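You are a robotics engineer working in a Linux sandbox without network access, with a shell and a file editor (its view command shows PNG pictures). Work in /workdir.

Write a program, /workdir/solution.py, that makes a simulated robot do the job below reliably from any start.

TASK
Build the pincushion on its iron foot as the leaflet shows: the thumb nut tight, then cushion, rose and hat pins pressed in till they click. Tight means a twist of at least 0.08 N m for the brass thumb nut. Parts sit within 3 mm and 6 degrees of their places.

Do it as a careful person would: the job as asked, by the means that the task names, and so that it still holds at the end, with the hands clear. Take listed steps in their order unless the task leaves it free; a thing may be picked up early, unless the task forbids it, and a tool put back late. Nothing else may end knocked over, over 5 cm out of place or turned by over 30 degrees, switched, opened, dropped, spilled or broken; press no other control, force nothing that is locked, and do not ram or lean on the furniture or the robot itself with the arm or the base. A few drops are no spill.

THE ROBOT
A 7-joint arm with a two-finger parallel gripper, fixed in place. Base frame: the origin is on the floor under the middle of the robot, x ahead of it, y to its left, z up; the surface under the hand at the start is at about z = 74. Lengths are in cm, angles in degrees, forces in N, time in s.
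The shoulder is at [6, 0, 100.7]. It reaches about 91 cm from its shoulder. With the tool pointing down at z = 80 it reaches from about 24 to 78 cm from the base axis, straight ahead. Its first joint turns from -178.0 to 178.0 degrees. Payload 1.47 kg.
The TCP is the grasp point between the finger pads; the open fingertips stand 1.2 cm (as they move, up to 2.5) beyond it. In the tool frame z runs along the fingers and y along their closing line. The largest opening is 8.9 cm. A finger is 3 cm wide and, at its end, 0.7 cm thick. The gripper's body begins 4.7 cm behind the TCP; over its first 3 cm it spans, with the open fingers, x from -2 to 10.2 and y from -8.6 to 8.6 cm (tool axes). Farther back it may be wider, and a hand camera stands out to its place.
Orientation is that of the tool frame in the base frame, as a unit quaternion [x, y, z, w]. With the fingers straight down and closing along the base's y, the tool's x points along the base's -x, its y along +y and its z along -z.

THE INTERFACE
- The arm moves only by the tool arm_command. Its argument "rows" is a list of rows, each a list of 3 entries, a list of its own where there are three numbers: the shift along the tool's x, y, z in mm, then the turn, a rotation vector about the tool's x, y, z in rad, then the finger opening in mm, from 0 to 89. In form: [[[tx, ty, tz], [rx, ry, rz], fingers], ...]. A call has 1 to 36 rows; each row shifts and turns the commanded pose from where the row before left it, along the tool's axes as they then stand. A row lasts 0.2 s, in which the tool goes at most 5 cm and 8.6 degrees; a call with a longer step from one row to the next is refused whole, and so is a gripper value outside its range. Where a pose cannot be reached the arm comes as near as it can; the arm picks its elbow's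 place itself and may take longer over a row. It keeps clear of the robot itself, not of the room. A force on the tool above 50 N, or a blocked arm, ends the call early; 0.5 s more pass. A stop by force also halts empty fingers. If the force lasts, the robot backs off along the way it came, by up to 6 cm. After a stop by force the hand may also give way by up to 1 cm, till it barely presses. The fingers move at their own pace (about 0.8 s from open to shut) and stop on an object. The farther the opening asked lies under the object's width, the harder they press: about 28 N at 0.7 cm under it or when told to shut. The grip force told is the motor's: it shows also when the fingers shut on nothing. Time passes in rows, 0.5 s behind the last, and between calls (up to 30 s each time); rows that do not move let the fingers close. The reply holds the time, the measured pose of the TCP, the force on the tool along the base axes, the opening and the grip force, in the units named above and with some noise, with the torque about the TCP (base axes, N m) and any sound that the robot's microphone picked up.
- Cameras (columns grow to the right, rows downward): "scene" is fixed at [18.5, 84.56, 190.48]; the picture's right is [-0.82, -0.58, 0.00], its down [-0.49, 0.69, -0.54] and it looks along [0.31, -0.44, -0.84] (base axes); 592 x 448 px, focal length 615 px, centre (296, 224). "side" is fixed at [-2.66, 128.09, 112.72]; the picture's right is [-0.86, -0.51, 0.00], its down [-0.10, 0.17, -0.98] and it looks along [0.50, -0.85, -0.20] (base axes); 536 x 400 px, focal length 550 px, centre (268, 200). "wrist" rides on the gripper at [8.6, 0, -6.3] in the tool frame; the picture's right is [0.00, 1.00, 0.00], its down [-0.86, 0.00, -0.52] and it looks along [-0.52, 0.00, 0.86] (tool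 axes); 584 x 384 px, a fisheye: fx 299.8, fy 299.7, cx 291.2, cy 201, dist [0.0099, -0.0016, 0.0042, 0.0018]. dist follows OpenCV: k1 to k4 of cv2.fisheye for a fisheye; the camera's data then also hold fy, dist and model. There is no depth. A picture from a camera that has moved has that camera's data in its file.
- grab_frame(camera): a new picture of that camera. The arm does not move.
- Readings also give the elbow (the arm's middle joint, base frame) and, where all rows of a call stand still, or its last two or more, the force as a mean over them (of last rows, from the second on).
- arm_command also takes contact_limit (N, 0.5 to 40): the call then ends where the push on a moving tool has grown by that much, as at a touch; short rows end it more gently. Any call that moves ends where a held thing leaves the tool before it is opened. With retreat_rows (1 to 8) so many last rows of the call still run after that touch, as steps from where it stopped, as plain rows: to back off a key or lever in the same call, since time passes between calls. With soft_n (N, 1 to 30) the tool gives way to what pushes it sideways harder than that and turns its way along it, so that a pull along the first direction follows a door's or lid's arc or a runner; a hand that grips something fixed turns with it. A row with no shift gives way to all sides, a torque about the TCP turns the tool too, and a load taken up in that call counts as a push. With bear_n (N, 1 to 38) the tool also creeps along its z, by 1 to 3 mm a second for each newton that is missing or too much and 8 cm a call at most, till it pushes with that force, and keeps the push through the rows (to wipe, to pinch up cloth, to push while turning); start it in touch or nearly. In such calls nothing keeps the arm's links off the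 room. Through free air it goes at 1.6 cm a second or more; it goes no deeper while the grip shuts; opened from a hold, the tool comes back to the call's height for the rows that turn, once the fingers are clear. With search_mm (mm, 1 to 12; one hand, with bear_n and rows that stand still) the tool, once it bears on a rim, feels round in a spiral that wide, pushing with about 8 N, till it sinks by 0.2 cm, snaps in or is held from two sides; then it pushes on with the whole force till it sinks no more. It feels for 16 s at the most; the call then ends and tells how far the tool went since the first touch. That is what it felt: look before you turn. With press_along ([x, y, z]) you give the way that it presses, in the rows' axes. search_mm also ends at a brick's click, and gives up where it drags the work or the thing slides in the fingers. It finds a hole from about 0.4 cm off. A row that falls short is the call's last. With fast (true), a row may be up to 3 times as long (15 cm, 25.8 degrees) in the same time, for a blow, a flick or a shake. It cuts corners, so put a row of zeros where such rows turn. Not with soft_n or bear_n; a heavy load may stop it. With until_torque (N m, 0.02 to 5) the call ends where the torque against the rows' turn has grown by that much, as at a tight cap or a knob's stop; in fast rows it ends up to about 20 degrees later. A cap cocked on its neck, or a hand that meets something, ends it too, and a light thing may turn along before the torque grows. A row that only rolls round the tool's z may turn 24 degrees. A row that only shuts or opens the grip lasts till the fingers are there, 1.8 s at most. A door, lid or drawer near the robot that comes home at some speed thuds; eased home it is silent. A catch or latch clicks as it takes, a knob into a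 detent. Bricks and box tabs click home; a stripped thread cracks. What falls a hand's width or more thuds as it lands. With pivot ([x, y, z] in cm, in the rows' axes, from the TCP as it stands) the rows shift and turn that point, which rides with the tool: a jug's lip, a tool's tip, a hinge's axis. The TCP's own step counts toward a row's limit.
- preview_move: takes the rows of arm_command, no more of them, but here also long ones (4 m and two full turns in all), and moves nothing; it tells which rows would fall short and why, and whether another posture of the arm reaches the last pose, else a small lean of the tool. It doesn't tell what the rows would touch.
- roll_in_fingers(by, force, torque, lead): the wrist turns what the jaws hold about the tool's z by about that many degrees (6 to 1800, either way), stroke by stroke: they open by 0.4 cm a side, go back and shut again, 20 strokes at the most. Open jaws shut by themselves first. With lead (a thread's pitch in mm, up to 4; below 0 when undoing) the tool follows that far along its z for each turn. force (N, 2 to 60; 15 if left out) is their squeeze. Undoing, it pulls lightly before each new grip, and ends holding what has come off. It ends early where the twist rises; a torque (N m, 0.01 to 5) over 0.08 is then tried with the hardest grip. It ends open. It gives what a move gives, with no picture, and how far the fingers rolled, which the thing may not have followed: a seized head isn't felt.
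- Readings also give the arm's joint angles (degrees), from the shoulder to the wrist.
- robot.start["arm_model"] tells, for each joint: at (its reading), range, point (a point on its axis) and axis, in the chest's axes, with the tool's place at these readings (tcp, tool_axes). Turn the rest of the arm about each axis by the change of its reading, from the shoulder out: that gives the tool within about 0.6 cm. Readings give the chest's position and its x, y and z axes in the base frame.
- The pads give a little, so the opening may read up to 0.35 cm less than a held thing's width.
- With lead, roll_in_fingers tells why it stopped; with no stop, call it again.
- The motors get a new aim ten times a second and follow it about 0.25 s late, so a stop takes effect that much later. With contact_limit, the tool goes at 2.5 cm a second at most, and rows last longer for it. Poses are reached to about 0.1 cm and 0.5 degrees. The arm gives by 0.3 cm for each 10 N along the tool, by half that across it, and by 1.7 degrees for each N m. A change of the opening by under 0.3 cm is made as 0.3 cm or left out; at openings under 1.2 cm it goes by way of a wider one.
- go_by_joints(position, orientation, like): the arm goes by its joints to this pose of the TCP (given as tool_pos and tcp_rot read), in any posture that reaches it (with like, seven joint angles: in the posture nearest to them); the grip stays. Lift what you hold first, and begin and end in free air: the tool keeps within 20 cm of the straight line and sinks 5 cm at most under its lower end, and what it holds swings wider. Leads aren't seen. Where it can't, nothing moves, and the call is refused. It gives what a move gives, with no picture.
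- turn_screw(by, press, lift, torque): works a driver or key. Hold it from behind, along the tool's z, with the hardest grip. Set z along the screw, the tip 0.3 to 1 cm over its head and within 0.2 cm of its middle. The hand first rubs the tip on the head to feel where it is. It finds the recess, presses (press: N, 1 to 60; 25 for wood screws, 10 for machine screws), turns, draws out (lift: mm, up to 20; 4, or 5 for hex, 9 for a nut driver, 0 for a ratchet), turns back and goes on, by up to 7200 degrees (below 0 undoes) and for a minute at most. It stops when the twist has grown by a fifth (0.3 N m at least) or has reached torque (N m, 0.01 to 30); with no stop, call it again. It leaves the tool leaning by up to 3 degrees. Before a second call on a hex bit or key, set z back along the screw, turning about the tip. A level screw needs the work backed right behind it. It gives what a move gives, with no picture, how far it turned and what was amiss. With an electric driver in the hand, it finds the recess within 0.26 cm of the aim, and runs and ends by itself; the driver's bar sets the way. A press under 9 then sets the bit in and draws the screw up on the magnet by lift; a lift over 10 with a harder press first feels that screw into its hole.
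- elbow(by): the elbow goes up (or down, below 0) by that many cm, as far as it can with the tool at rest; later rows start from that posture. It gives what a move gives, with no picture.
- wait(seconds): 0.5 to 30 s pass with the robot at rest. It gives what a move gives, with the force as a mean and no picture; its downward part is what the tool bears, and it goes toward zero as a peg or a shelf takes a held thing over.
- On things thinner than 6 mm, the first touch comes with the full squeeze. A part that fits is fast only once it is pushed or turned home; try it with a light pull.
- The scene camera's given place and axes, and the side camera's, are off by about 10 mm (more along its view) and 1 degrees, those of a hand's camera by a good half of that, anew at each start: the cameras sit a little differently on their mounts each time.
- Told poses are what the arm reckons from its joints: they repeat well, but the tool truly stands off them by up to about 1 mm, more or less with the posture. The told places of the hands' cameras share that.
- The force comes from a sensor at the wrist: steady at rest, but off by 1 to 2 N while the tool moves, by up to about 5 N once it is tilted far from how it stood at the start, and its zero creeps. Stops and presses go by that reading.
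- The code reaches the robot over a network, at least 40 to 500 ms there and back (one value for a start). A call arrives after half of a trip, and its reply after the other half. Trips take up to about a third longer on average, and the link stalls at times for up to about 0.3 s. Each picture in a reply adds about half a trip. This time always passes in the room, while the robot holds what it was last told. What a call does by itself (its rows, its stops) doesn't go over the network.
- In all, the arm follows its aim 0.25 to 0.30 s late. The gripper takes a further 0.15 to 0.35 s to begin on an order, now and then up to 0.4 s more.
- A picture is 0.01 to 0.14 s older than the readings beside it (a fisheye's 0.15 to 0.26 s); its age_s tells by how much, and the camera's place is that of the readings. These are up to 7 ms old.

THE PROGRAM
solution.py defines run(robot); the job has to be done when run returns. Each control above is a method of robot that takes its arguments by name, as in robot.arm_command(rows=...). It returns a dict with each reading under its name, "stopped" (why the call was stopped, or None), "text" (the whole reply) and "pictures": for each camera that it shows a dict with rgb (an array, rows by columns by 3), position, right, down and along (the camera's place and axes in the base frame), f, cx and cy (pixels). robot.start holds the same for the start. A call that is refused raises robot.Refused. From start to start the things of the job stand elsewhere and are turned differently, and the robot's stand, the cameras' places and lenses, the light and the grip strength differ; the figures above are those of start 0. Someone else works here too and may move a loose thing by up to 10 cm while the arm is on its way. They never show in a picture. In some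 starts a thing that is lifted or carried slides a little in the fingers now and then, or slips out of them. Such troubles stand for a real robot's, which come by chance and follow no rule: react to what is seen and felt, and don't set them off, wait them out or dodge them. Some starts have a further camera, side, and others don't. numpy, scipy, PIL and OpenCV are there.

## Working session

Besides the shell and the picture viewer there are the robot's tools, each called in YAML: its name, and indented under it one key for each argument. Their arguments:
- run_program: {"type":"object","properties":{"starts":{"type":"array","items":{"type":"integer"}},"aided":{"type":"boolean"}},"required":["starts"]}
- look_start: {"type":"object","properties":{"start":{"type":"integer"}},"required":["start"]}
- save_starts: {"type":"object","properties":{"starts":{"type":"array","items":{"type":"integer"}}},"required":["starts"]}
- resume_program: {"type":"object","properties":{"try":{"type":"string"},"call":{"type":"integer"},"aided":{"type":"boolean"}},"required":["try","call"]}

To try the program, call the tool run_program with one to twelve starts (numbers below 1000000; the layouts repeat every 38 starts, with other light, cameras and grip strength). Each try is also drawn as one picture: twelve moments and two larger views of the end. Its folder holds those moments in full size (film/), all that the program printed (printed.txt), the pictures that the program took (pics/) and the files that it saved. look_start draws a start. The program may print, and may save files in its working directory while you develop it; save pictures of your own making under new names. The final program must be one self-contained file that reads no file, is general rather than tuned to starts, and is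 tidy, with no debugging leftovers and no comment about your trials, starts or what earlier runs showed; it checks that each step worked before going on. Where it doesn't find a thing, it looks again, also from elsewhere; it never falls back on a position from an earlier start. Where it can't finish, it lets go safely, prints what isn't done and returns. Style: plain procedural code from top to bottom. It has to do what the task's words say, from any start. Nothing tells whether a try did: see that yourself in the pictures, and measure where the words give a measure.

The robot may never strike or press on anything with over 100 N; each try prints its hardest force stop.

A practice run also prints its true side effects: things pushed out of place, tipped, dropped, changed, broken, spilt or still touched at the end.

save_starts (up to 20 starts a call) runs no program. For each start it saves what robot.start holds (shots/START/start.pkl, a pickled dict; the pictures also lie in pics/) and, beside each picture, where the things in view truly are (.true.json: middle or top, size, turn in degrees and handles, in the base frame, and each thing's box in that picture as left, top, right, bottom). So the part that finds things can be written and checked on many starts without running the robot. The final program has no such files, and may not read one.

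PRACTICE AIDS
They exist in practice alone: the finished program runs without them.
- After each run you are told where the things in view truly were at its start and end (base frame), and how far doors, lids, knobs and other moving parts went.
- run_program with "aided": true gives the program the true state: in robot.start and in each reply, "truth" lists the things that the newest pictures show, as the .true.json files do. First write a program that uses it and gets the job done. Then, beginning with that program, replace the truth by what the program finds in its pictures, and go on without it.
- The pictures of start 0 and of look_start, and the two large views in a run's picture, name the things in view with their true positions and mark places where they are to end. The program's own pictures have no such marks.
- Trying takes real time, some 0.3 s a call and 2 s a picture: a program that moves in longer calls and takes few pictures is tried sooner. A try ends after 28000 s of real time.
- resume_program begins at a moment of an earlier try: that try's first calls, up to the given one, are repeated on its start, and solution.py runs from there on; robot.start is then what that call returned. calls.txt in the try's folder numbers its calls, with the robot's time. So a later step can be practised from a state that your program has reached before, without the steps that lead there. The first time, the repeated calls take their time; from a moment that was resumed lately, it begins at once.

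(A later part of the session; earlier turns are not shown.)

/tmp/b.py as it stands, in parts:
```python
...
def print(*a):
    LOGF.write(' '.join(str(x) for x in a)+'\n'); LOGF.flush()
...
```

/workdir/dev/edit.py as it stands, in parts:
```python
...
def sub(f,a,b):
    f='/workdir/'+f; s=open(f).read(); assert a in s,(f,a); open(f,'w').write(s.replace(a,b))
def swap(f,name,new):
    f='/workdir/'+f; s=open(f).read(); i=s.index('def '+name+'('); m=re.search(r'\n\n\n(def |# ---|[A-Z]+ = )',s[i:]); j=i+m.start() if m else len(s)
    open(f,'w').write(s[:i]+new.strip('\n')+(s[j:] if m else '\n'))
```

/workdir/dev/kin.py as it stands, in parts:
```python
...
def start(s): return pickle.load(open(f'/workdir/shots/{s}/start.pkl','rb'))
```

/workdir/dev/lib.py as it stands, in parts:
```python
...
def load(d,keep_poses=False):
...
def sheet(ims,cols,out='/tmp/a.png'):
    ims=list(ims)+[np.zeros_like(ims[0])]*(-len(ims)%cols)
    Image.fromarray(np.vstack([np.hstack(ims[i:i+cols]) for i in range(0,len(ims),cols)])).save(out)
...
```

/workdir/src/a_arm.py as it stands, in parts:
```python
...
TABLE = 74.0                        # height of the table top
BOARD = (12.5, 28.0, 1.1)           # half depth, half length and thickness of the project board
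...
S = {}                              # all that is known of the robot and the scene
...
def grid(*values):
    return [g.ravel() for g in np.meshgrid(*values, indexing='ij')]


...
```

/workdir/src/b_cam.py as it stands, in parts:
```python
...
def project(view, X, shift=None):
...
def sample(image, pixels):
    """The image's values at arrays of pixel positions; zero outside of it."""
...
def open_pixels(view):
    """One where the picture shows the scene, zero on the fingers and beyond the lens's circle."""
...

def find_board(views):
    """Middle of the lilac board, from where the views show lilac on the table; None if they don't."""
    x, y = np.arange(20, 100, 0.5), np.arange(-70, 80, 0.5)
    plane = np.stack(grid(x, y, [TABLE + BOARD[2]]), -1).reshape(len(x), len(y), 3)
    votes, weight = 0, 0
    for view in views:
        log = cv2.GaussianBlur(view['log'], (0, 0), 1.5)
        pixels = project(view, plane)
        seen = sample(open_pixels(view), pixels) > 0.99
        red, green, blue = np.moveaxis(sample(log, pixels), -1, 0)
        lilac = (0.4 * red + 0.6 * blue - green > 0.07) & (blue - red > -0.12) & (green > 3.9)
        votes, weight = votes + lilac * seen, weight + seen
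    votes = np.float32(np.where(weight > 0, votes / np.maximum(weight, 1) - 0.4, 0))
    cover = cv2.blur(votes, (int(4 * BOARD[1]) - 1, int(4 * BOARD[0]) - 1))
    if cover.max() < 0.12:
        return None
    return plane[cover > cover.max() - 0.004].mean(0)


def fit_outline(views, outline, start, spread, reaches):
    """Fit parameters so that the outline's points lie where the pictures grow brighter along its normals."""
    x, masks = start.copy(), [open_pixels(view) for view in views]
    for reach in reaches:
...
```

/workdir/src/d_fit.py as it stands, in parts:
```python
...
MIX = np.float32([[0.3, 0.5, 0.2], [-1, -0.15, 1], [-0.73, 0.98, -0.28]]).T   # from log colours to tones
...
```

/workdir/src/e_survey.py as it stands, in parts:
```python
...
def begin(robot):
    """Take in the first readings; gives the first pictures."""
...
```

```bash
cd /workdir && cat src/g_job.py
```

```text
# ---------------------------------------------------------------- handling the parts

def hold(name, grip):
    """Note the part in the hand: its middle and axis in the tool frame."""
    radius, half = size_of(name)
    rim = radius * turn(grip[1], np.arange(0, 360, 30.0)) @ across(grip[1])
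    points = np.vstack([grip[0] + end * grip[1] + np.vstack([rim, 0 * EZ]) for end in (-half, 0, half)])
    S.update(held=name, grip=grip, load=np.c_[points, np.zeros(len(points))])
    S['poses'].pop(name, None)


def holds(name):
    return abs(S['width'] - width_of(name)) < 0.45


def close_on(robot, name):
    """Shut the fingers; True if they stop at the part's width."""
    set_fingers(robot, width_of(name) - (0.9 if name == 'rose' else 1.35))
    send(robot, rest_rows(2))
    return holds(name)


def let_go(robot):
    """Open the fingers a little and draw the hand back."""
    R = S['R']
    if S['held'] and holds(S['held']):
        S['poses'][S['held']] = S['p'] + R @ S['grip'][0], R @ S['grip'][1]
    S.update(held=None, load=np.zeros((0, 4)))
    set_fingers(robot, max(S['opening'], S['width'] + 0.9))
    move(robot, S['p'] - 1.0 * R[:, 2] + 0.3 * EZ, R, step=0.5)
    move(robot, S['p'] + 5 * unit(EZ - R[:, 2]), R, step=1.5)


def pick_up(robot, name, grip, p, R, opening):
    """Take a loose part by the planned grasp and lift it; True if it is in the hand."""
    set_fingers(robot, opening)
    if not travel(robot, p - 4 * R[:, 2], R):
        return False
    known = np.concatenate(S['poses'][name])
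    pose, support = fit(name, [look(robot)], known, np.diag([0.15, 0.15, 0, 0, 0, 0]))
    shift = (pose - known)[:3]
    if not is_there(name, 1.2 * support) or np.linalg.norm(shift) > 0.6:
        return False
    p = p + 0.5 * shift
    if move(robot, p - 0.8 * R[:, 2], R, step=0.5, contact_limit=3):
        move(robot, p, R, step=0.2, rest=2, contact_limit=3)
    if np.linalg.norm(S['p'] - p) < 0.25 and close_on(robot, name):
        hold(name, grip)
        if move(robot, p + 1.5 * EZ, R, step=0.4):
            move(robot, p + 4 * EZ, R, step=1.2)
        if holds(name):
            return True
    S['opening'] = opening
    let_go(robot)
    return False


def see_grip(robot, name):
    """Measure how the part sits in the fingers; gives by how much it has shifted or tipped there, in cm at its rim."""
    view = look(robot)
    p, R = view['p'], view['R']
    known = np.r_[p + R @ S['grip'][0], R @ S['grip'][1]]

    def change(poses):
        return np.linalg.norm(poses[..., :3] - known[:3], axis=-1) + angle(poses[..., 3:], known[3:]) / 30

    spread = np.pad(R.T * [[0.25], [0.05], [0.25]], (0, 3))
    spread[3, 3:] = 0.12 * np.cross(R[:, 1], known[3:])
    pose, support = fit(name, [view], known, spread, False, lambda poses: -0.12 * change(poses), 0.2)
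    if angle(pose[3:], known[3:]) < (15 if name == 'rose' else 3):
        spread[3] = 0
        pose, support = fit(name, [view], np.r_[pose[:3], known[3:]], 0.4 * spread, False, lambda poses: -0.12 * change(poses), 0.2)
    if not is_there(name, 1.5 * support):
        return 0.0
    hold(name, ((pose[:3] - p) @ R * [1, 0, 1], unit(pose[3:] @ R * [1, 0, 1])))
    return change(pose)


def line_up(robot, name, lean=None):
    """Bring the held part over its place, or with a lean over a free spot, and check the grip there.

    Gives the tool pose at which to let it go; None if there is none or the part is lost.
    """
    rim, release, _ = SEATS[kind_of(name)]
    for looks in range(5):
        pose = mounting_pose(name, S['grip']) if lean is None else put_down_pose(name, S['grip'], lean)
        if not pose or not holds(name):
            break
        over = pose[0] + (rim - release + 1.8 if lean is None else 3) * EZ
        if looks and np.linalg.norm(S['p'] - over) < 1 and angle(S['R'].T, pose[1].T).max() < 5:
            return pose
        if travel(robot, over, pose[1]):
            see_grip(robot, name)
    return None


def put_down(robot, name, lean):
    """Set the held part down on a free spot, at this lean if that can be done."""
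    for lean in (lean,) + LEANS:
        pose = holds(name) and line_up(robot, name, lean)
        if pose:
            move(robot, pose[0] + 0.7 * EZ, pose[1], step=0.4, contact_limit=3)
            move(robot, pose[0] - 0.5 * EZ, pose[1], step=0.08, contact_limit=1.5)
            break
    else:
        if holds(name):
            move(robot, S['p'] * [1, 1, 0] + TABLE * EZ, step=0.3, contact_limit=3)
    let_go(robot)


# ---------------------------------------------------------------- putting a part on the stack

def spiral(pitch, reach):
    """Level offsets that cover a disc evenly, the nearest first."""
    i, j = grid(np.arange(-8, 9), np.arange(-8, 9))
    offsets = pitch * np.stack([i + j / 2, j * 0.75 ** 0.5, 0 * i], 1)
    size = np.linalg.norm(offsets, axis=1)
    order = np.argsort(size + 1e-3 * np.arctan2(offsets[:, 1], offsets[:, 0]))
    return offsets[order[size[order] <= reach]]


def poke(robot, rim, R, depth):
    """Go down gently from just over this tool position; gives how far under it the tool gets."""
    lift = [(S['p'] * [1, 1, 0] + (rim[2] + 0.4) * EZ, R)] * int(S['p'][2] < rim[2] + 0.3)
    send(robot, rows_through(lift + [(rim + 0.4 * EZ, R)], 0.4) + rest_rows(1))
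    move(robot, rim - depth * EZ, R, step=0.1, contact_limit=2)
    return rim[2] - S['p'][2]


def feed_in(robot, name, rim, R):
    """Feel with light touches for the spot where the held part sinks past its rim; True once it has.

    rim is the tool's position at which the part should touch the rim; a first touch beside the hole tells its true height.
    """
    depth = {'thumb nut': 0.5, 'rose': 0.47, 'hat pin': 0.6}.get(kind_of(name), 0.8)
    beside = np.cross(S['eyelets'], EZ) if kind_of(name) == 'hat pin' else R[:, 1]
    lower = poke(robot, rim + S['aim'] + 0.52 * beside, R, 0.9)
    if lower > 0.75:
        return False
    for offset in spiral(0.15, 0.7 if name == 'rose' else 0.5):
        if not holds(name):
            break
        if poke(robot, rim + S['aim'] + offset - lower * EZ, R, depth) > depth - 0.17 and holds(name):
            if name != 'rose':
                S['aim'] = 0.3 * S['aim'] + 0.7 * (S['p'] - rim) * [1, 1, 0]
            return True
    return False


def slide_down(robot, name, height, R):
    """Guide the held part down till the tool is at this height, working it free where it catches."""
    line = S['p'] * [1, 1, 0]
    for offset in spiral(0.07, 0.2):
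        goals = [(line + offset + max(min(S['p'][2], z), height - 0.3) * EZ, R) for z in (np.inf, height + 0.6)]
        if send(robot, rows_through(goals, 0.3), contact_limit=4, soft_n=1.5):
            move(robot, S['p'] * [1, 1, 0] + (height - 0.3) * EZ, S['R'], step=0.1, contact_limit=3)
        if not holds(name) or S['p'][2] < height + 0.25:
            return
        move(robot, S['p'] + 0.25 * EZ, R, step=0.25)


def press(robot, name):
    """Push straight down, harder step by step, till the part clicks; then ease off."""
    down = (-EZ @ S['R']).tolist()
    for force in (16, 22, 26, 30, 35) if name == 'cushion' else (6, 9, 12, 16, 20, 25):
        if not S['clicks']:
            send(robot, rest_rows(8), bear_n=force, press_along=down, soft_n=1.2)
    send(robot, rest_rows(8), bear_n=1, press_along=down, soft_n=1.2)


def mount(robot, name):
    """Bring the held part to its place and let it go there, or else set it down again; False if it was set down."""
    rim, release, _ = SEATS[kind_of(name)]
    for _ in range(3):
        pose = line_up(robot, name)
        if not pose:
            break
        p, R = pose
        if feed_in(robot, name, p + (rim - release) * EZ, R) and see_grip(robot, name) < 0.7:
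            if kind_of(name) == 'hat pin':
                press(robot, name)
            elif name not in ('thumb nut', 'rose'):
                slide_down(robot, name, p[2], R)
            if S['clicks'] or kind_of(name) != 'hat pin':
                let_go(robot)
                return True
        move(robot, S['p'] * [1, 1, 0] + (p[2] + rim - release + 1.8) * EZ, R, step=0.4)
    lost = not holds(name)
    put_down(robot, name, 0)
    return lost


# ---------------------------------------------------------------- making a part fast

def see_on_stack(robot, name):
    """Look for the part in or over its place; gives its middle (None if it isn't there) and the pictures."""
    seat, highest = seat_of(name), seat_of(name, 0)
    set_fingers(robot, WIDE)
    S['poses'][name] = seat, EZ
    views = look_round(robot, seat, [14, 17, 20], [35, 50, 65], 3)
    for height in np.arange(0, highest[2] - seat[2], 0.7):
        pose, support = fit(name, views, np.r_[seat + height * EZ, EZ], np.diag([0.2, 0.2, 0.25, 0, 0, 0]))
        if is_there(name, 1.2 * support) and np.linalg.norm((pose[:3] - seat)[:2]) < 0.6 and pose[2] > seat[2] - 0.35:
            S['poses'][name] = pose[:3], EZ
            return pose[:3], views
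    del S['poses'][name]
    return None, views


def reach_down(robot, name, tips, width):
    """Go straight down over the stack till the fingertips are at this point or touch; gives the pose aimed at."""
    p, R = poses_for(name, tips, (fingertip(width) * EZ, -EZ))
    handy = inverse(p, R, 70)[1]
    pose = best_pose(p[handy], R[handy], width, [name])
    set_fingers(robot, width and width + 1.1)
    if not pose or not travel(robot, pose[0] + 3.5 * EZ, pose[1]):
        return None
    if move(robot, pose[0] + 0.9 * EZ, pose[1], step=0.3, contact_limit=3):
        move(robot, *pose, step=0.1, rest=2, contact_limit=2)
    return pose


def take_from_above(robot, name, middle):
    """Take hold of a part on the stack with the tool on its axis; True if it is in the hand."""
    bite = {'cushion': 2.0, 'pearl collar': 0.9, 'tart tin': 0.7}.get(name, 1.0)
    pose = reach_down(robot, name, middle + (size_of(name)[1] - bite) * EZ, width_of(name))
    if pose and abs(S['p'][2] - pose[0][2]) < 0.25 and close_on(robot, name):
        hold(name, ((middle - S['p']) @ S['R'] * EZ, -EZ))
    return S['held'] == name


def press_from_above(robot, name, middle):
    """Press a part home with the shut fingertips."""
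    pose = reach_down(robot, name, middle + (size_of(name)[1] - 0.4) * EZ, 0)
    if pose and S['p'][2] < pose[0][2] + 0.9:
        press(robot, name)
    move(robot, S['p'] + 3 * EZ, step=1)


def screw_down(robot, height):
    """Start the held nut on its thread, run it down and tighten it; True if the twist rose with the tool at this height."""
    send(robot, [[[0, 0, 0], [0, 0, 0.15], 10 * S['opening']]] * 10, bear_n=4)
    for _ in range(6):
        room = S['p'][2] - height + 0.15
        if room < 0.03 or not close_on(robot, 'thumb nut'):
            break
        reply = note(robot.roll_in_fingers(by=min(360 * room / PITCH, 1800), force=20, torque=TWIST, lead=10 * PITCH))
        S['opening'] = S['width']
        if 'twist' in str(reply['stopped']):
            return abs(S['p'][2] - height) < 0.3
    return False


def secure(robot, name):
    """Look at a part on the stack and do what it still needs, till it is seen to sit right; True once it does."""
    seat, tight = seat_of(name), False
    for _ in range(7):
        middle, views = see_on_stack(robot, name)
        if middle is None:
            return False
        high, skew = middle[2] - seat[2], 0.0
        if name in STEPS[:6]:
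            S['rod'] = S['rod'] + (middle - S['rod']) * [1, 1, 0] * (1 if name == 'cushion' else 0.4)
        if name == 'cushion':
            eyelets = find_eyelets(views, middle, EZ)
            if eyelets is None:
                continue
            S['eyelets'] = eyelets * np.sign(eyelets @ S['board axes'][:, 1])
            skew = np.degrees(np.arcsin(S['eyelets'] @ S['board axes'][:, 0]))
        if name in STEPS[5:] and not S['clicks'] and abs(skew) < 2:
            press_from_above(robot, name, middle)
        elif high < 0.27 and abs(skew) < 2 and (tight or name != 'thumb nut'):
            return True
        elif name in STEPS[6:]:
            S['clicks'] = 0
        else:
            if take_from_above(robot, name, np.r_[S['rod'][:2], middle[2]]):
                if name == 'thumb nut':
                    tight = screw_down(robot, S['p'][2] - high)
                elif high > 0.27:
                    slide_down(robot, name, S['p'][2] - high, S['R'])
                else:
                    move(robot, S['p'], turn(EZ, skew) @ S['R'], rest=3)
            let_go(robot)
    return False


# ---------------------------------------------------------------- the job

def do_step(robot, name):
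    """Find a part, take it, mount it and make it fast, again where something goes amiss; True once it sits right."""
    for _ in range(10):
        if not find(robot, name):
            return secure(robot, name)
        S['clicks'] = 0
        plan = plan_grasp(name)
        if not plan or not pick_up(robot, name, *plan[:4]):
            continue
        if plan[4] is not None:
            put_down(robot, name, plan[4])
        elif mount(robot, name) and secure(robot, name):
            return True
    return False


def withdraw(robot):
    """Set down what is still in the hand and take the hand well clear of the work."""
    if S['held']:
        put_down(robot, S['held'], 0)
    set_fingers(robot, WIDE)
    if not travel(robot, *waiting_pose()):
        move(robot, S['p'] + 8 * EZ, step=1.5)


def run(robot):
    views = begin(robot)
    try:
        if learn_work_place(robot, views):
            for name in STEPS:
                if not do_step(robot, name):
                    break
                S['done'].append(name)
    except robot.Refused as refusal:
        print('The robot refused a call:', refusal)
    withdraw(robot)
    left = [name for name in STEPS if name not in S['done']]
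    print('Not done: ' + ', '.join(left) if left else 'The pincushion is built.')
```

```bash
cd /workdir && cat dev/tail.py dev/dbg.py dev/lib.py dev/edit.py dev/brief.py dev/evalplan.py; ls runs | tail -30
```

```text
TN={'lace bobbin':'lace bobbin','pearl collar':'pearl collar','green bobbin':'green ribbon bobbin','tart tin':'tart tin','thumb nut':'brass thumb nut','cushion':'velvet cushion','rose':'ivory paper rose','hat pin':'pearl hat pin'}
def tru(name,near):
    c=[t for t in S.get('truth') or [] if t['name']==TN[kind_of(name)]]
    if not c: return ''
    t=min(c,key=lambda t:np.linalg.norm(np.array(t['centre'])-near))
    return f"err {near-np.array(t['centre'])} true {t['centre']} tilt {t.get('tilt')} yaw {t.get('yaw')}"
def fmt(x):
    if isinstance(x,dict): return 'view'
    if isinstance(x,(tuple,list)): return '('+', '.join(fmt(y) for y in x)+')' if len(x)<8 else f'[{len(x)}]'
    if isinstance(x,np.ndarray) and x.shape==(3,3): return f'R(z{x[:,2]},x{x[:,0]})'
    if isinstance(x,float): return f'{x:.2f}'
    return str(x)
DEPTH=[0]
def wrap(fn,extra=None,quiet=False):
    f=globals()[fn]
    def g(*a,**k):
        args=[x for x in a if not hasattr(x,'arm_command')]
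        old=S.get('tag'); S['tag']=fn+(':'+args[0] if args and isinstance(args[0],str) else '')
        if not quiet: dbg('  '*DEPTH[0]+f"> {fn} t{S.get('time',0):.0f} call {CALLS[0]}",args[0] if args and isinstance(args[0],str) else '')
        DEPTH[0]+=1; t0=time.process_time()
        try: r=f(*a,**k)
        finally: DEPTH[0]-=1; S['tag']=old
        dbg('  '*DEPTH[0]+f"< {fn} t{S.get('time',0):.0f} cpu{time.process_time()-t0:.1f}",fmt(r),extra(r,*args) if extra else '')
        return r
    globals()[fn]=g
def state(*a):
    r=S['reply']; return f"p {S['p']} F {r['contact_force']} T {r['wrist_torque']} w {S['width']} clicks {S['clicks']}"
def x_find(r,name): return f"{fmt(S['poses'][name])} {tru(name,S['poses'][name][0])}" if name in S['poses'] else ''
def x_grip(r,name):
    v=LOG[-1]; return f"grip {fmt(S['grip'])} w {S['width']} tilt {angle(v['R']@S['grip'][1],EZ):.1f} {tru(name,v['p']+v['R']@S['grip'][0])}"
_fit=fit
def fit(name,views,pose,*a,**k):
    r=_fit(name,views,pose,*a,**k)
    if S.get('tag','').split(':')[0] in ('see_grip','pick_up','see_on_stack'):
        dbg('  '*DEPTH[0]+'fit',[v.get('n') for v in views],'shift',r[0][:3]-pose[:3],f'turn {angle(r[0][3:],pose[3:]):.1f} support {r[1]:.2f} / {SUPPORT[kind_of(name)][1]}','before:',tru(name,pose[:3])[:24])
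        FITS.append(dict(tag=S['tag'],name=name,views=[v.get('n') for v in views],start=pose,got=r,poses=dict(S['poses']),grip=S.get('grip')))
    return r
FITS=[]; CALLS=[0]
for fn in ('learn_work_place','survey','do_step','pick_up','line_up','put_down','mount','secure','withdraw'): wrap(fn,(lambda r,*a: '') )
for fn in ('slide_down','press','screw_down','press_from_above','take_from_above'): wrap(fn,state)
for fn in ('poke','close_on','reach_down','let_go'): wrap(fn,state,True)
wrap('find',x_find); wrap('see_grip',x_grip,True); wrap('plan_grasp',None,True); wrap('measure',None,True) if 0 else None
wrap('take_stock',lambda r,*a:' '.join(f"{k}{v[0]}" for k,v in S['poses'].items() if k not in S['done']),True)
wrap('see_on_stack',lambda r,name:(f"seat{r[0]-seat_of(name)} "+tru(name,r[0])) if r[0] is not None else tru(name,seat_of(name)))
wrap('find_eyelets',None,True); wrap('feed_in',lambda r,name,rim,R:f"offset {S['p']-rim} aim {S['aim']} j7 {S['q'][6]}")
class Spy:
    def __init__(s,r): s.r=r; s.start=r.start; s.Refused=r.Refused
    def __getattr__(s,n):
        f=getattr(s.r,n)
        def g(**k):
            r=f(**k); CALLS[0]+=1
            if n=='roll_in_fingers' or r.get('heard') or (r.get('stopped') and not S.get('tag','').startswith('poke')):
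                dbg('  '*DEPTH[0]+'!',n,{a:b for a,b in k.items() if a!='rows'},r.get('tool_pos'),'F',r.get('contact_force'),'T',r.get('wrist_torque'),str(r.get('stopped'))[:70],r.get('heard') or '', r['text'][-260:].replace('\n',' | ') if n=='roll_in_fingers' else '')
            return r
        return g
_run=run
def run(robot):
    try: _run(Spy(robot))
    finally:
        S['fits']=FITS; dump()
    print(f"t {S['time']:.0f}")
import pickle, time
np.set_printoptions(precision=2,suppress=True,linewidth=200)
LOGF=open('dbg.txt','w')
def dbg(*a):
    LOGF.write(' '.join(str(x) for x in a)+'\n'); LOGF.flush()
LOG=[]
_look=look
def look(robot):
    class P:
        def grab_frame(self,**k):
            self.r=robot.grab_frame(**k); return self.r
    pr=P(); v=_look(pr)
    if pr.r.get('truth') is not None:
        S['truth']=pr.r['truth']
    LOG.append(dict({k:x for k,x in v.items() if k not in('rgb','log')},tag=S.get('tag'),truth=pr.r.get('truth'),at=(S['p'],S['R'],S['q']),time=S.get('time'),held=S.get('held'),n=len(LOG)))
    v['n']=len(LOG)-1
    return v
_note=note
def note(r):
    S['time']=r['time_s']; S['reply']=r
    return _note(r)
def dump():
    pickle.dump(dict(views=LOG,S={k:v for k,v in S.items() if k not in('reply','views','drawings')}),open('log.pkl','wb'))
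_travel=travel
def travel(robot,p,R):
    t=S['time']; ok=_travel(robot,p,R)
    q=inverse(p,R)[0][0]
    if not ok or np.abs(S['q']-q).max()>25: dbg('    '*2+'travel',ok,f"t{S['time']:.0f} dt{S['time']-t:.1f}",p,'q',np.round(q).astype(int),'dq',np.round(S['q']-q).astype(int),'e',S['p']-p,S['reply']['stopped'] or '')
    return ok
import sys,glob,pickle,json
import numpy as np
from PIL import Image
np.set_printoptions(precision=2,suppress=True,linewidth=170)
for _f in sorted(glob.glob('/workdir/src/*.py')): exec(compile(open(_f).read(),_f,'exec'))
_D={}
FULL={'lace':'lace bobbin','collar':'pearl collar','green':'green bobbin','tin':'tart tin','nut':'thumb nut','cushion':'cushion','rose':'rose','pin a':'hat pin','pin b':'hat pin'}
NAMES={'lace bobbin':'lace','pearl collar':'collar','green ribbon bobbin':'green','tart tin':'tin','brass thumb nut':'nut','velvet cushion':'cushion','ivory paper rose':'rose','pearl hat pin':'pin'}
def load(d,keep_poses=False):
    L=pickle.load(open(d+'/log.pkl','rb')); S.clear(); S.update(L['S']); S['drawings']=_D; S['dice']=np.random.default_rng(0)
    files=sorted(glob.glob(d+'/pics/*_wrist.png'),key=lambda f:int(f.split('/')[-1].split('_')[0]))[1:]
    files=files[len(files)-len(L['views']):]
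    V=[]
    for v,f in zip(L['views'],files):
        v=dict(v,rgb=np.array(Image.open(f).convert('RGB')),file=f)
        v.setdefault('holding',None)
        V.append(view_of(v))
    if not keep_poses: S['poses']={}
    return V
def truths(V):
    T={}
    for v in V:
        for t in v['truth'] or []:
            n=NAMES.get(t['name'],t['name'])
            if n=='pin': n+=' a' if t['centre'][1]>S['board'][1]-22 else ' b'
            T[n]=t
    return T
def crop_frame(v,c,up=EZ):
    place,_=lens_of(v); d=unit(c-place); r=unit(np.cross(d,up)); u=np.cross(r,d)
    return place,d,r,u,np.linalg.norm(c-place)
def crop(v,c,half,n=240,up=EZ,gain=True):
    place,d,r,u,D=crop_frame(v,c,up)
    g=(np.arange(n)+.5-n/2)/n*2*half
    X=c+g[None,:,None]*r-g[:,None,None]*u
    im=cv2.remap(v['rgb'],np.float32(project(v,X)),None,cv2.INTER_CUBIC)
    if gain: im=np.clip(im*(235/np.percentile(im,99.5)),0,255).astype(np.uint8)
    return np.ascontiguousarray(im)
def to_crop(v,c,half,X,n=240,up=EZ):
    place,d,r,u,D=crop_frame(v,c,up); Y=X-place; s=D/(Y@d)
    return np.stack([(Y@r)*s,-(Y@u)*s],-1)/(2*half)*n+n/2-.5
def sheet(ims,cols,out='/tmp/a.png'):
    ims=list(ims)+[np.zeros_like(ims[0])]*(-len(ims)%cols)
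    Image.fromarray(np.vstack([np.hstack(ims[i:i+cols]) for i in range(0,len(ims),cols)])).save(out)
def vtruth(v,name):
    return truths([v]).get(name)

def overlay(v,kind,pose,half=None,n=240,c=None):
    c=pose[:3] if c is None else c; half=half or np.linalg.norm(size_of(kind))+.4
    im=crop(v,c,half,n); place=lens_of(v)[0]; eye=place-pose[:3]; axis=unit(pose[3:]); side=unit(np.cross(axis,eye))
    sh=drawings(kind,min((12, 19, 32), key=lambda d: abs(d - np.linalg.norm(eye))))
    P=sh[0][int(round((180-angle(eye,axis))/5))][:SHEET]@np.stack([np.cross(side,axis),side,axis])+pose[:3]
    for u in to_crop(v,c,half,P,n): cv2.circle(im,tuple(np.int32(np.round(u*4))),3,(0,255,255),-1,cv2.LINE_AA,2)
    return im
import re
def sub(f,a,b):
    f='/workdir/'+f; s=open(f).read(); assert a in s,(f,a); open(f,'w').write(s.replace(a,b))
def swap(f,name,new):
    f='/workdir/'+f; s=open(f).read(); i=s.index('def '+name+'('); m=re.search(r'\n\n\n(def |# ---|[A-Z]+ = )',s[i:]); j=i+m.start() if m else len(s)
    open(f,'w').write(s[:i]+new.strip('\n')+(s[j:] if m else '\n'))
import sys,re,glob
for d in sorted(x for a in sys.argv[1:] for x in glob.glob(a)):
    out=[]; cur=''; pokes=0
    for l in open(d+'/dbg.txt'):
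        s=l.strip(); w=s.split()
        if s.startswith('> do_step'): out.append(cur); cur=f"  {' '.join(w[5:])[:9]}@{w[4]}:"
        elif s.startswith('< survey') and cur: cur+=' SURVEY'
        elif s.startswith('< find '):
            m=re.search(r'err (\[.*?\]).*tilt (\d+)',s)
            if w[4]!='True': cur+=' NOTFOUND'
            elif m:
                e=max(abs(float(x)) for x in m[1][1:-1].split())
                cur+=(f' err{e:.1f}' if e>.25 else '')+(f' t{m[2]}' if int(m[2])>3 else '')
        elif s.startswith('< plan_grasp'):
            if w[4]=='None': cur+=' NOPLAN'
            elif not s.endswith('None)'): cur+=' LEAN'+w[-1][:-1]
        elif s.startswith('< pick_up'): cur+=' pick' if w[4]=='True' else ' NOPICK'
        elif s.startswith('< poke'): pokes+=1
        elif s.startswith('< see_grip'): cur+=' g'+(w[4] if float(w[4])>.35 or float(w[4])==0 else '')
        elif s.startswith('< feed_in'): cur+=f" {'in' if w[4]=='True' else 'NOTIN'}{pokes}"; pokes=0
        elif s.startswith('< put_down'): cur+=' PUT'
        elif s.startswith('< line_up') and w[4]=='None': cur+=' NOLINE'
        elif s.startswith('< see_on_stack'): cur+=' seen' if not w[4].startswith('(None') else ' UNSEEN'
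        elif s.startswith('< take_from_above'): cur+=' take' if w[4]=='True' else ' NOTAKE'
        elif s.startswith('< screw_down'): cur+=' tight' if w[4]=='True' else ' NOTTIGHT'
        elif s.startswith('< press '): cur+=' click' if w[-1]!='0' else ' NOCLICK'
        elif s.startswith('travel False'): cur+=' NOWAY'
        elif s.startswith('!'):
            if 'left the tool' in s: cur+=' SLIP'
            elif 'contact_limit' not in s and 'bear_n' not in s and 'roll_in' not in s: cur+=' !'+s[-60:]
            elif re.search('thud|crack',s): cur+=' THUD'
        elif s.startswith('< do_step') and w[4]!='True': cur+=' FAILED'
    out.append(cur)
    usual=re.compile(r' (pick g( g)? in[2-5] g( click)? seen|pick g( g)? in[2-5] g seen( take (tight )?seen)?( click seen)?)$')
    print(d,open(d+'/printed.txt').read().replace('\n',' '))
    for o in out:
        if o and not usual.fullmatch(o.split(':',1)[1]): print(o[:420])
exec(open('/workdir/dev/lib.py').read())
import time
from multiprocessing import Pool
cv2.setNumThreads(1)
def job(d):
    V=load(d); S.update(done=[],empty=[],eyelets=EY,q=np.array([0,10,0,90,0,80,0.])); out=[d[9:]]
    f=d+'/stock.pkl'
    try: S['poses']=pickle.load(open(f,'rb'))
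    except Exception:
        take_stock([v for v in V if v['tag']=='survey'])
        for n in ['lace','collar','green','tin','nut','cushion','rose']:
            k=FULL[n]; S['poses'][k]=np.split(measure(k,[v for v in V if v['tag']==n],S['poses'][k][0])[0],2)
        pickle.dump(S['poses'],open(f,'wb'))
    for n in STEPS:
        t0=time.time(); pl=plan_grasp(n); tl=angle(S['poses'][n][1],EZ)
        if not pl: out.append(f'{n[:5]} t{tl:.0f} NONE')
        else:
            g,p,R,o,lean=pl; th=np.degrees(np.arctan2(g[1][0],-g[1][2])); c=g[0]+GRIPS[kind_of(n)][1][0]*g[1]
            out.append(f'{n[:4]}'+(f' t{tl:.0f}' if tl>1 else '')+(f' p{th:.0f} T{angle(R[:,2],-EZ):.0f}' if abs(th)+tl>1 else '')+(f' x{c[0]:.1f}' if abs(c[0])>.05 else '')+f' d{fingertip(GRIPS[kind_of(n)][0])-c[2]:.2f}'+(' narrow' if o-GRIPS[kind_of(n)][0]<1 else '')+(f' LEAN{lean}' if lean is not None else '')+(f' {time.time()-t0:.0f}s' if time.time()-t0>2.5 else ''))
        S['poses'][n]=(seat_of(n),EZ); S['done'].append(n)
    return ' | '.join(out)
if __name__=='__main__':
    with Pool(2) as P:
        for r in P.map(job,sorted(glob.glob(sys.argv[1]))): print(r)
013_start50
013_start53
013_start54
013_start58
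013_start60
013_start72
013_start74
014_start42
014_start58
015_start42
015_start49
015_start50
015_start53
016_start35
017_start0
017_start18
017_start21
017_start7
018_start0
018_start16
018_start18
018_start2
018_start21
018_start27
018_start34
018_start36
018_start4
018_start5
018_start7
018_start9
```

```bash
cd /workdir && cat runs/018_start27/dbg.txt | head -30; ls runs/018_start27/pics | head -40; python3 - <<'E'
exec(open('/workdir/dev/lib.py').read())
import glob
fs=sorted(glob.glob('runs/018_start27/pics/*.png'))[:12]
ims=[cv2.resize(np.array(Image.open(f).convert('RGB')),(438,288)) for f in fs]
sheet(ims,4)
E
```

```text
> learn_work_place t0 call 0 
  > survey t6 call 1 
        travel True t20 dt4.8 [56.88 26.76 96.39] q [ 29  22   0  89  -4  71 -69] dq [-22   2  28   0 -11   1   7] e [ 0.03 -0.03 -0.01] 
        travel True t22 dt3.0 [51.04 41.5  96.39] q [ 44  28   0  79  -4  72 -94] dq [-25   5  36  -1 -19   4  11] e [ 0.05  0.06 -0.02] 
  < survey t46 cpu0.4 [9] 
< learn_work_place t56 cpu0.9 False 
> withdraw t56 call 29 
        travel True t63 dt5.2 [ 41.65  11.9  106.  ] q [ 18 -20   0 122   0  78 108] dq [-31  -3  25   0   9   1  -9] e [ 0.    0.02 -0.01] 
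< withdraw t63 cpu0.0 None 
000_scene.json
000_scene.png
000_side.json
000_side.png
000_wrist.json
000_wrist.png
005_wrist.json
005_wrist.png
008_wrist.json
008_wrist.png
010_wrist.json
010_wrist.png
013_wrist.json
013_wrist.png
016_wrist.json
016_wrist.png
018_wrist.json
018_wrist.png
021_wrist.json
021_wrist.png
024_wrist.json
024_wrist.png
027_wrist.json
027_wrist.png
029_wrist.json
029_wrist.png
030_scene.json
030_scene.png
032_wrist.json
032_wrist.png
033_scene.json
033_scene.png
035_wrist.json
035_wrist.png
036_scene.json
036_scene.png
```

View /tmp/a.png

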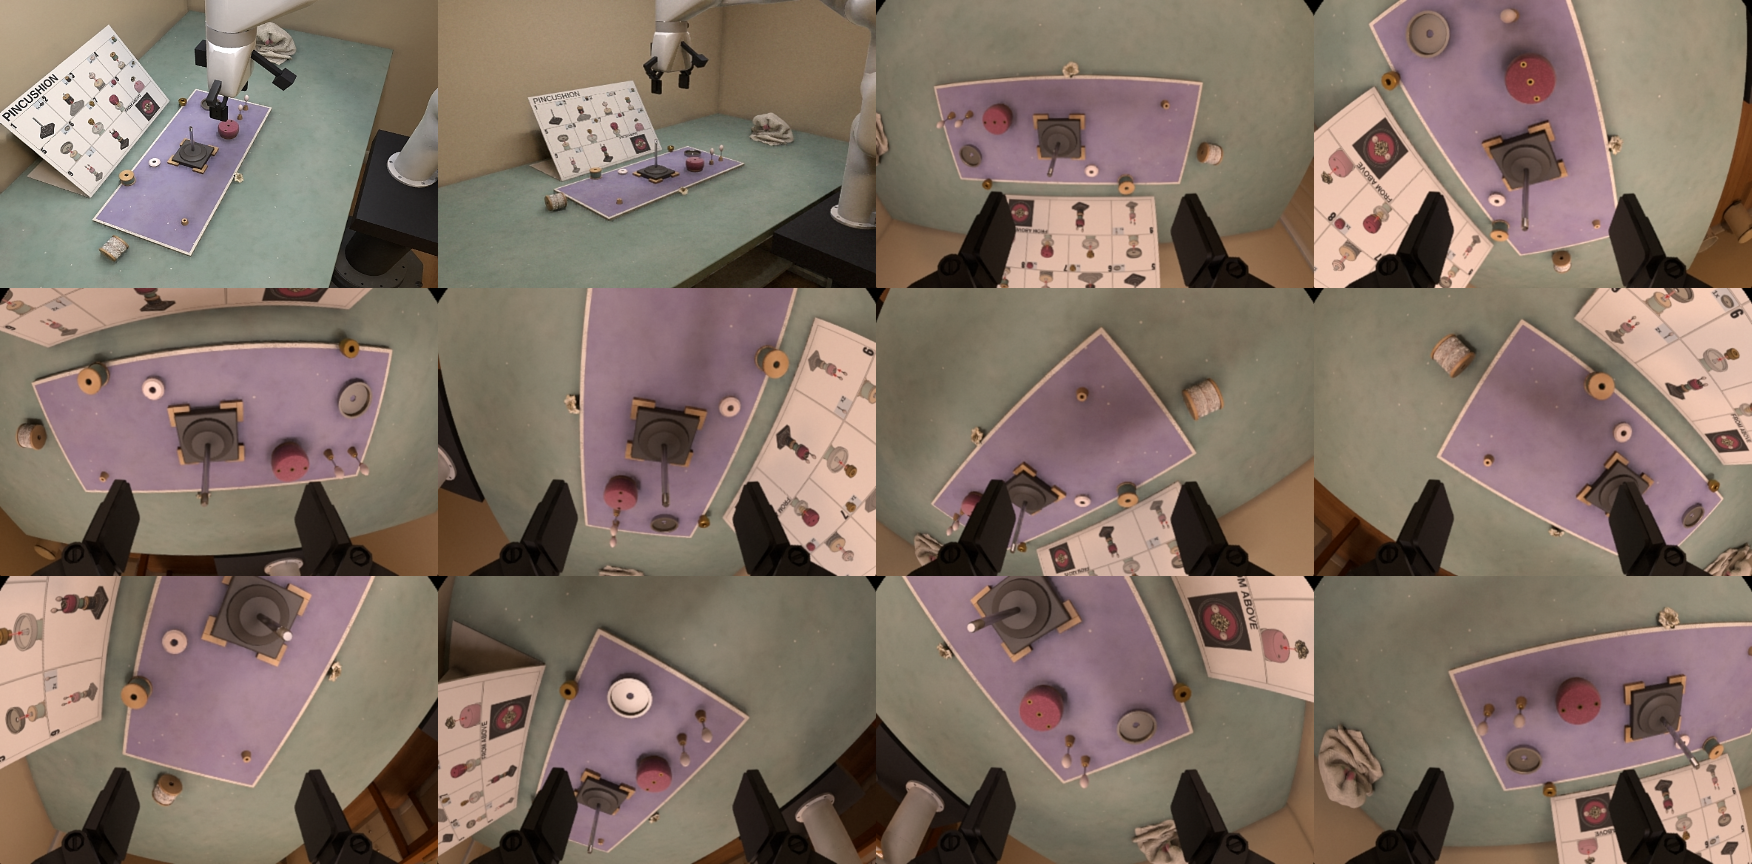

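```bash
cd /workdir && python3 - <<'E'
exec(open('dev/edit.py').read())
swap('src/b_cam.py','find_board','''
def find_board(views):
    """Middle of the lilac board, from where the views show lilac beside the green table; None if they don't."""
    x, y = np.arange(20, 100, 0.5), np.arange(-70, 80, 0.5)
    plane = np.stack(grid(x, y, [TABLE + BOARD[2]]), -1).reshape(len(x), len(y), 3)
    votes, weight = np.zeros((2, len(x), len(y)))
    for view in views:
        pixels = project(view, plane)
        tone = sample(cv2.GaussianBlur(view['log'], (0, 0), 1.5), pixels) @ MIX
        seen = (sample(open_pixels(view), pixels) > 0.99) & (tone[..., 0] > 3.9)
        if seen.any():
            table = np.median(tone[seen & (tone[..., 2] >= np.percentile(tone[seen, 2], 70))], 0)
            _, blueness, greenness = np.moveaxis(tone - table, -1, 0)
            votes += seen & (blueness > -0.1) & (greenness < -0.1)
            weight += seen
    votes = np.float32(np.where(weight > 0, votes / np.maximum(weight, 1) - 0.4, 0))
    cover = cv2.blur(votes, (int(4 * BOARD[1]) - 1, int(4 * BOARD[0]) - 1))
    if cover.max() < 0.12:
        return None
    S['cover']=cover.max()
    return plane[cover > cover.max() - 0.004].mean(0)
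''')
E
ls shots | wc -l; ls shots/27 shots/27/pics; python3 -c "
import json;print(json.load(open('shots/27/pics/000_scene.true.json')))" | cut -c1-900
cat > dev/evalboard.py <<'E'
exec(open('/workdir/dev/lib.py').read())
class Rb: pass
for d in sorted(glob.glob('/workdir/shots/*'),key=lambda d:int(d.split('/')[-1])):
    r=Rb(); r.start=pickle.load(open(d+'/start.pkl','rb')); V=begin(r)
    T=json.load(open(glob.glob(d+'/pics/*scene.true.json')[0])); T=T if isinstance(T,list) else T['things']
    b=[t for t in T if 'board' in t['name']][0]; c=np.array(b.get('centre') or b.get('top') or b.get('middle'))
    out=[]
    for vs in [V]+[[v] for v in V]:
        m=find_board(vs); out.append('None' if m is None else f"{(m-c)[:2]} {S['cover']:.2f}")
    print(d.split('/')[-1],*out,sep=' | ')
E
python3 dev/evalboard.py
```

```text
38
shots/27:
pics
start.pkl

shots/27/pics:
000_scene.json
000_scene.png
000_scene.true.json
000_side.json
000_side.png
000_side.true.json
000_wrist.json
000_wrist.png
000_wrist.true.json
{'time_s': 0.0, 'things': [{'name': 'lace bobbin', 'centre': [62.6, 51.0, 76.2], 'size': [4.6, 4.4, 4.4], 'yaw': -11.0, 'tilt': 90, 'foot_top_z': [73.1, 79.3], 'box': [134, 366, 174, 407]}, {'name': 'pearl collar', 'centre': [67.5, 24.4, 75.7], 'size': [3.0, 2.9, 1.2], 'yaw': 32.0, 'tilt': 0, 'foot_top_z': [75.1, 76.3], 'box': [201, 246, 217, 261]}, {'name': 'green ribbon bobbin', 'centre': [70.6, 32.2, 76.6], 'size': [3.6, 3.4, 3.0], 'yaw': 160.0, 'tilt': 0, 'foot_top_z': [75.1, 78.1], 'box': [161, 264, 184, 289]}, {'name': 'tart tin', 'centre': [64.1, -3.8, 75.7], 'size': [5.9, 5.9, 1.2], 'yaw': -125.0, 'tilt': 0, 'foot_top_z': [75.1, 76.3], 'box': [271, 152, 298, 173]}, {'name': 'brass thumb nut', 'centre': [71.9, -1.1, 76.1], 'size': [2.5, 2.5, 2.1], 'yaw': -91.0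, 'tilt': 0, 'foot_top_z': [75.1, 77.2], 'box': [241, 152, 253, 165]}, {'name': 'velvet cushion', 'centre': [54.5, 6.0, 77.Traceback (most recent call last):
  File "/workdir/dev/evalboard.py", line 6, in <module>
    b=[t for t in T if 'board' in t['name']][0]; c=np.array(b.get('centre') or b.get('top') or b.get('middle'))
      ~~~~~~~~~~~~~~~~~~~~~~~~~~~~~~~~~~~~~~^^^
IndexError: list index out of range
```

```bash
cd /workdir && python3 -c "
import json;print([(t['name'],t.get('centre')) for t in json.load(open('shots/27/pics/000_scene.true.json'))['things']])"
sed -i "s/if 'board' in t\['name'\]/if 'foot' in t['name']/" dev/evalboard.py; python3 dev/evalboard.py
```

```text
[('lace bobbin', [62.6, 51.0, 76.2]), ('pearl collar', [67.5, 24.4, 75.7]), ('green ribbon bobbin', [70.6, 32.2, 76.6]), ('tart tin', [64.1, -3.8, 75.7]), ('brass thumb nut', [71.9, -1.1, 76.1]), ('velvet cushion', [54.5, 6.0, 77.0]), ('ivory paper rose', [46.0, 20.6, 74.9]), ('pearl hat pin', [54.0, -1.5, 78.4]), ('pearl hat pin', [54.0, -6.3, 78.4]), ('iron foot', [59.5, 18.0, 81.7]), ('lilac project board', [59.5, 18.0, 75.3])]Traceback (most recent call last):
  File "/workdir/dev/evalboard.py", line 6, in <module>
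    b=[t for t in T if 'foot' in t['name']][0]; c=np.array(b.get('centre') or b.get('top') or b.get('middle'))
      ~~~~~~~~~~~~~~~~~~~~~~~~~~~~~~~~~~~~~^^^
IndexError: list index out of range
```

```bash
cd /workdir && python3 - <<'E'
exec(open('dev/edit.py').read())
sub('dev/evalboard.py',"""    T=json.load(open(glob.glob(d+'/pics/*scene.true.json')[0])); T=T if isinstance(T,list) else T['things']""","""    T=[t for f in glob.glob(d+'/pics/*.true.json') for t in json.load(open(f))['things']]""")
sub('dev/evalboard.py',"if 'foot' in t['name']][0]","if 'foot' in t['name'] or 'board' in t['name']]; b=b[0] if b else dict(centre=[0,0,0])")
E
python3 dev/evalboard.py
```

```text
0 | [60.62 28.12] 0.44 | [61.5  27.25] 0.51 | [60.5  28.25] 0.40 | [59. 29.] 0.42
1 | [0.62 0.  ] 0.44 | [0.5 0. ] 0.49 | [ 0.3 -1.4] 0.46 | [2.79 1.14] 0.42
2 | [-0.5   0.75] 0.47 | [0.  0.5] 0.49 | [-0.2  0.6] 0.45 | [-1.25  1.25] 0.46
3 | [0.25 1.  ] 0.43 | [0.5 3. ] 0.46 | [1. 1.] 0.49 | [-1.5   0.25] 0.43
4 | [ 1.5 -0.5] 0.48 | [2.25 0.  ] 0.53 | [-1.  0.] 0.48 | [ 1.5 -1. ] 0.50
5 | [ 0.5 -1.5] 0.48 | [ 2.5 -1.5] 0.52 | [-0.2 -0.6] 0.49 | [ 0.5  -2.75] 0.51
6 | [59.5  23.75] 0.44 | [59.5  25.75] 0.47 | [59.   22.75] 0.31 | [60.   23.75] 0.45
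7 | [-0.75  1.5 ] 0.44 | [-1.5   3.75] 0.44 | [-0.7 -0.1] 0.47 | [0.75 0.75] 0.48
8 | [59.5  13.25] 0.47 | [59.5 13.5] 0.51 | [60. 13.] 0.44 | [59.  13.5] 0.44
9 | [-0.33  1.28] 0.43 | [-1.5  2. ] 0.49 | [ 0.5  -0.25] 0.48 | [0.   1.75] 0.42
10 | [ 0.   -0.25] 0.48 | [-0.25  0.25] 0.50 | [-0.5  0. ] 0.50 | [ 1.5 -2.5] 0.51
11 | [0.3 0.4] 0.46 | [1. 1.] 0.48 | [0.25 0.  ] 0.45 | [0.  0.5] 0.44
12 | [59.5  14.25] 0.46 | [60.   15.75] 0.51 | [57.8 12.6] 0.49 | [59.5 14. ] 0.46
13 | [59.5 14. ] 0.45 | [60.   14.25] 0.50 | [59.   12.25] 0.36 | [58.94 15.12] 0.39
14 | [ 0.   -0.25] 0.45 | [ 0.   -0.25] 0.44 | [1.25 0.25] 0.48 | [-0.5 -1. ] 0.45
15 | [60.5 -2.5] 0.44 | [61.25 -3.  ] 0.47 | [60.33 -0.33] 0.43 | [60.   -2.75] 0.43
16 | [-1.   0.5] 0.46 | [0.   0.25] 0.49 | [-1.    0.25] 0.51 | [-1.38  1.12] 0.41
17 | [0.25 0.75] 0.47 | [0.25 2.  ] 0.51 | [0.67 0.17] 0.51 | [-0.25  0.75] 0.41
18 | [ 0.5  -0.75] 0.48 | [ 1.   -1.25] 0.49 | [ 0.   -0.25] 0.51 | [ 0.5  -0.75] 0.49
19 | [ 0.   -0.25] 0.44 | [0. 1.] 0.49 | [-0.75  0.  ] 0.51 | [ 3.33 -3.08] 0.49
20 | [58.38 18.  ] 0.43 | [56.5  17.75] 0.50 | [59.17 18.33] 0.46 | [58.5  17.75] 0.42
21 | [0.5  0.67] 0.41 | [1.5 0. ] 0.51 | [ 0.5 -0.5] 0.47 | [-3.22  3.7 ] 0.41
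22 | [-0.17 -0.17] 0.47 | [-1.5   0.25] 0.51 | [0. 0.] 0.45 | [ 0.  -0.5] 0.47
23 | [-0.25 -0.25] 0.45 | [0.33 0.83] 0.49 | [-0.25 -1.  ] 0.43 | [-0.5  -0.75] 0.48
24 | [ 1.12 -0.5 ] 0.52 | [ 1.5 -2. ] 0.53 | [ 0.5  -0.25] 0.52 | [1.2 0.9] 0.54
25 | [-1.   0.5] 0.45 | [-0.33  1.17] 0.48 | [-1.17 -0.33] 0.43 | [-1.25  0.75] 0.46
26 | [ 0.75 -1.5 ] 0.47 | [ 0.75 -2.  ] 0.49 | [-1.   -0.25] 0.47 | [ 1.69 -2.31] 0.49
27 | [ 0.08 -0.92] 0.47 | [-0.83 -0.83] 0.48 | [ 0.   -0.25] 0.49 | [ 1.2 -1.9] 0.50
28 | [-0.4  0.3] 0.39 | [-0.25  0.25] 0.41 | [-1.5 -0.5] 0.37 | [0.72 1.61] 0.43
29 | [-0.6  1.3] 0.43 | [1.3 2.1] 0.46 | [-1.  1.] 0.41 | [-1.    0.75] 0.47
30 | [-0.33  0.33] 0.41 | [-0.75  0.5 ] 0.45 | [-0.75  0.5 ] 0.37 | [ 1.7 -2.4] 0.45
31 | [ 0.   -0.25] 0.46 | [-0.25 -0.25] 0.46 | [ 0.   -0.25] 0.41 | [0. 0.] 0.46
32 | [64.88 28.  ] 0.44 | [64.8 29.9] 0.47 | [64.5 28. ] 0.45 | [67.   25.75] 0.48
33 | [0.   0.25] 0.43 | [ 2.9 -0.6] 0.47 | [-0.25  0.  ] 0.45 | [0.   0.75] 0.44
34 | [59.75 18.25] 0.41 | [63.46 16.93] 0.48 | [59.5  18.25] 0.44 | [59.   19.84] 0.38
35 | [-0.5   0.64] 0.40 | [ 0.   -2.25] 0.46 | [-0.25  1.  ] 0.48 | [-4.   1.5] 0.44
36 | [-0.25  0.25] 0.45 | [-0.25 -1.25] 0.52 | [0.5 0.5] 0.45 | [-1.5   1.75] 0.41
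37 | [-0.25  0.5 ] 0.47 | [1.   0.25] 0.50 | [-0.75 -0.5 ] 0.48 | [-0.25  2.  ] 0.50
```

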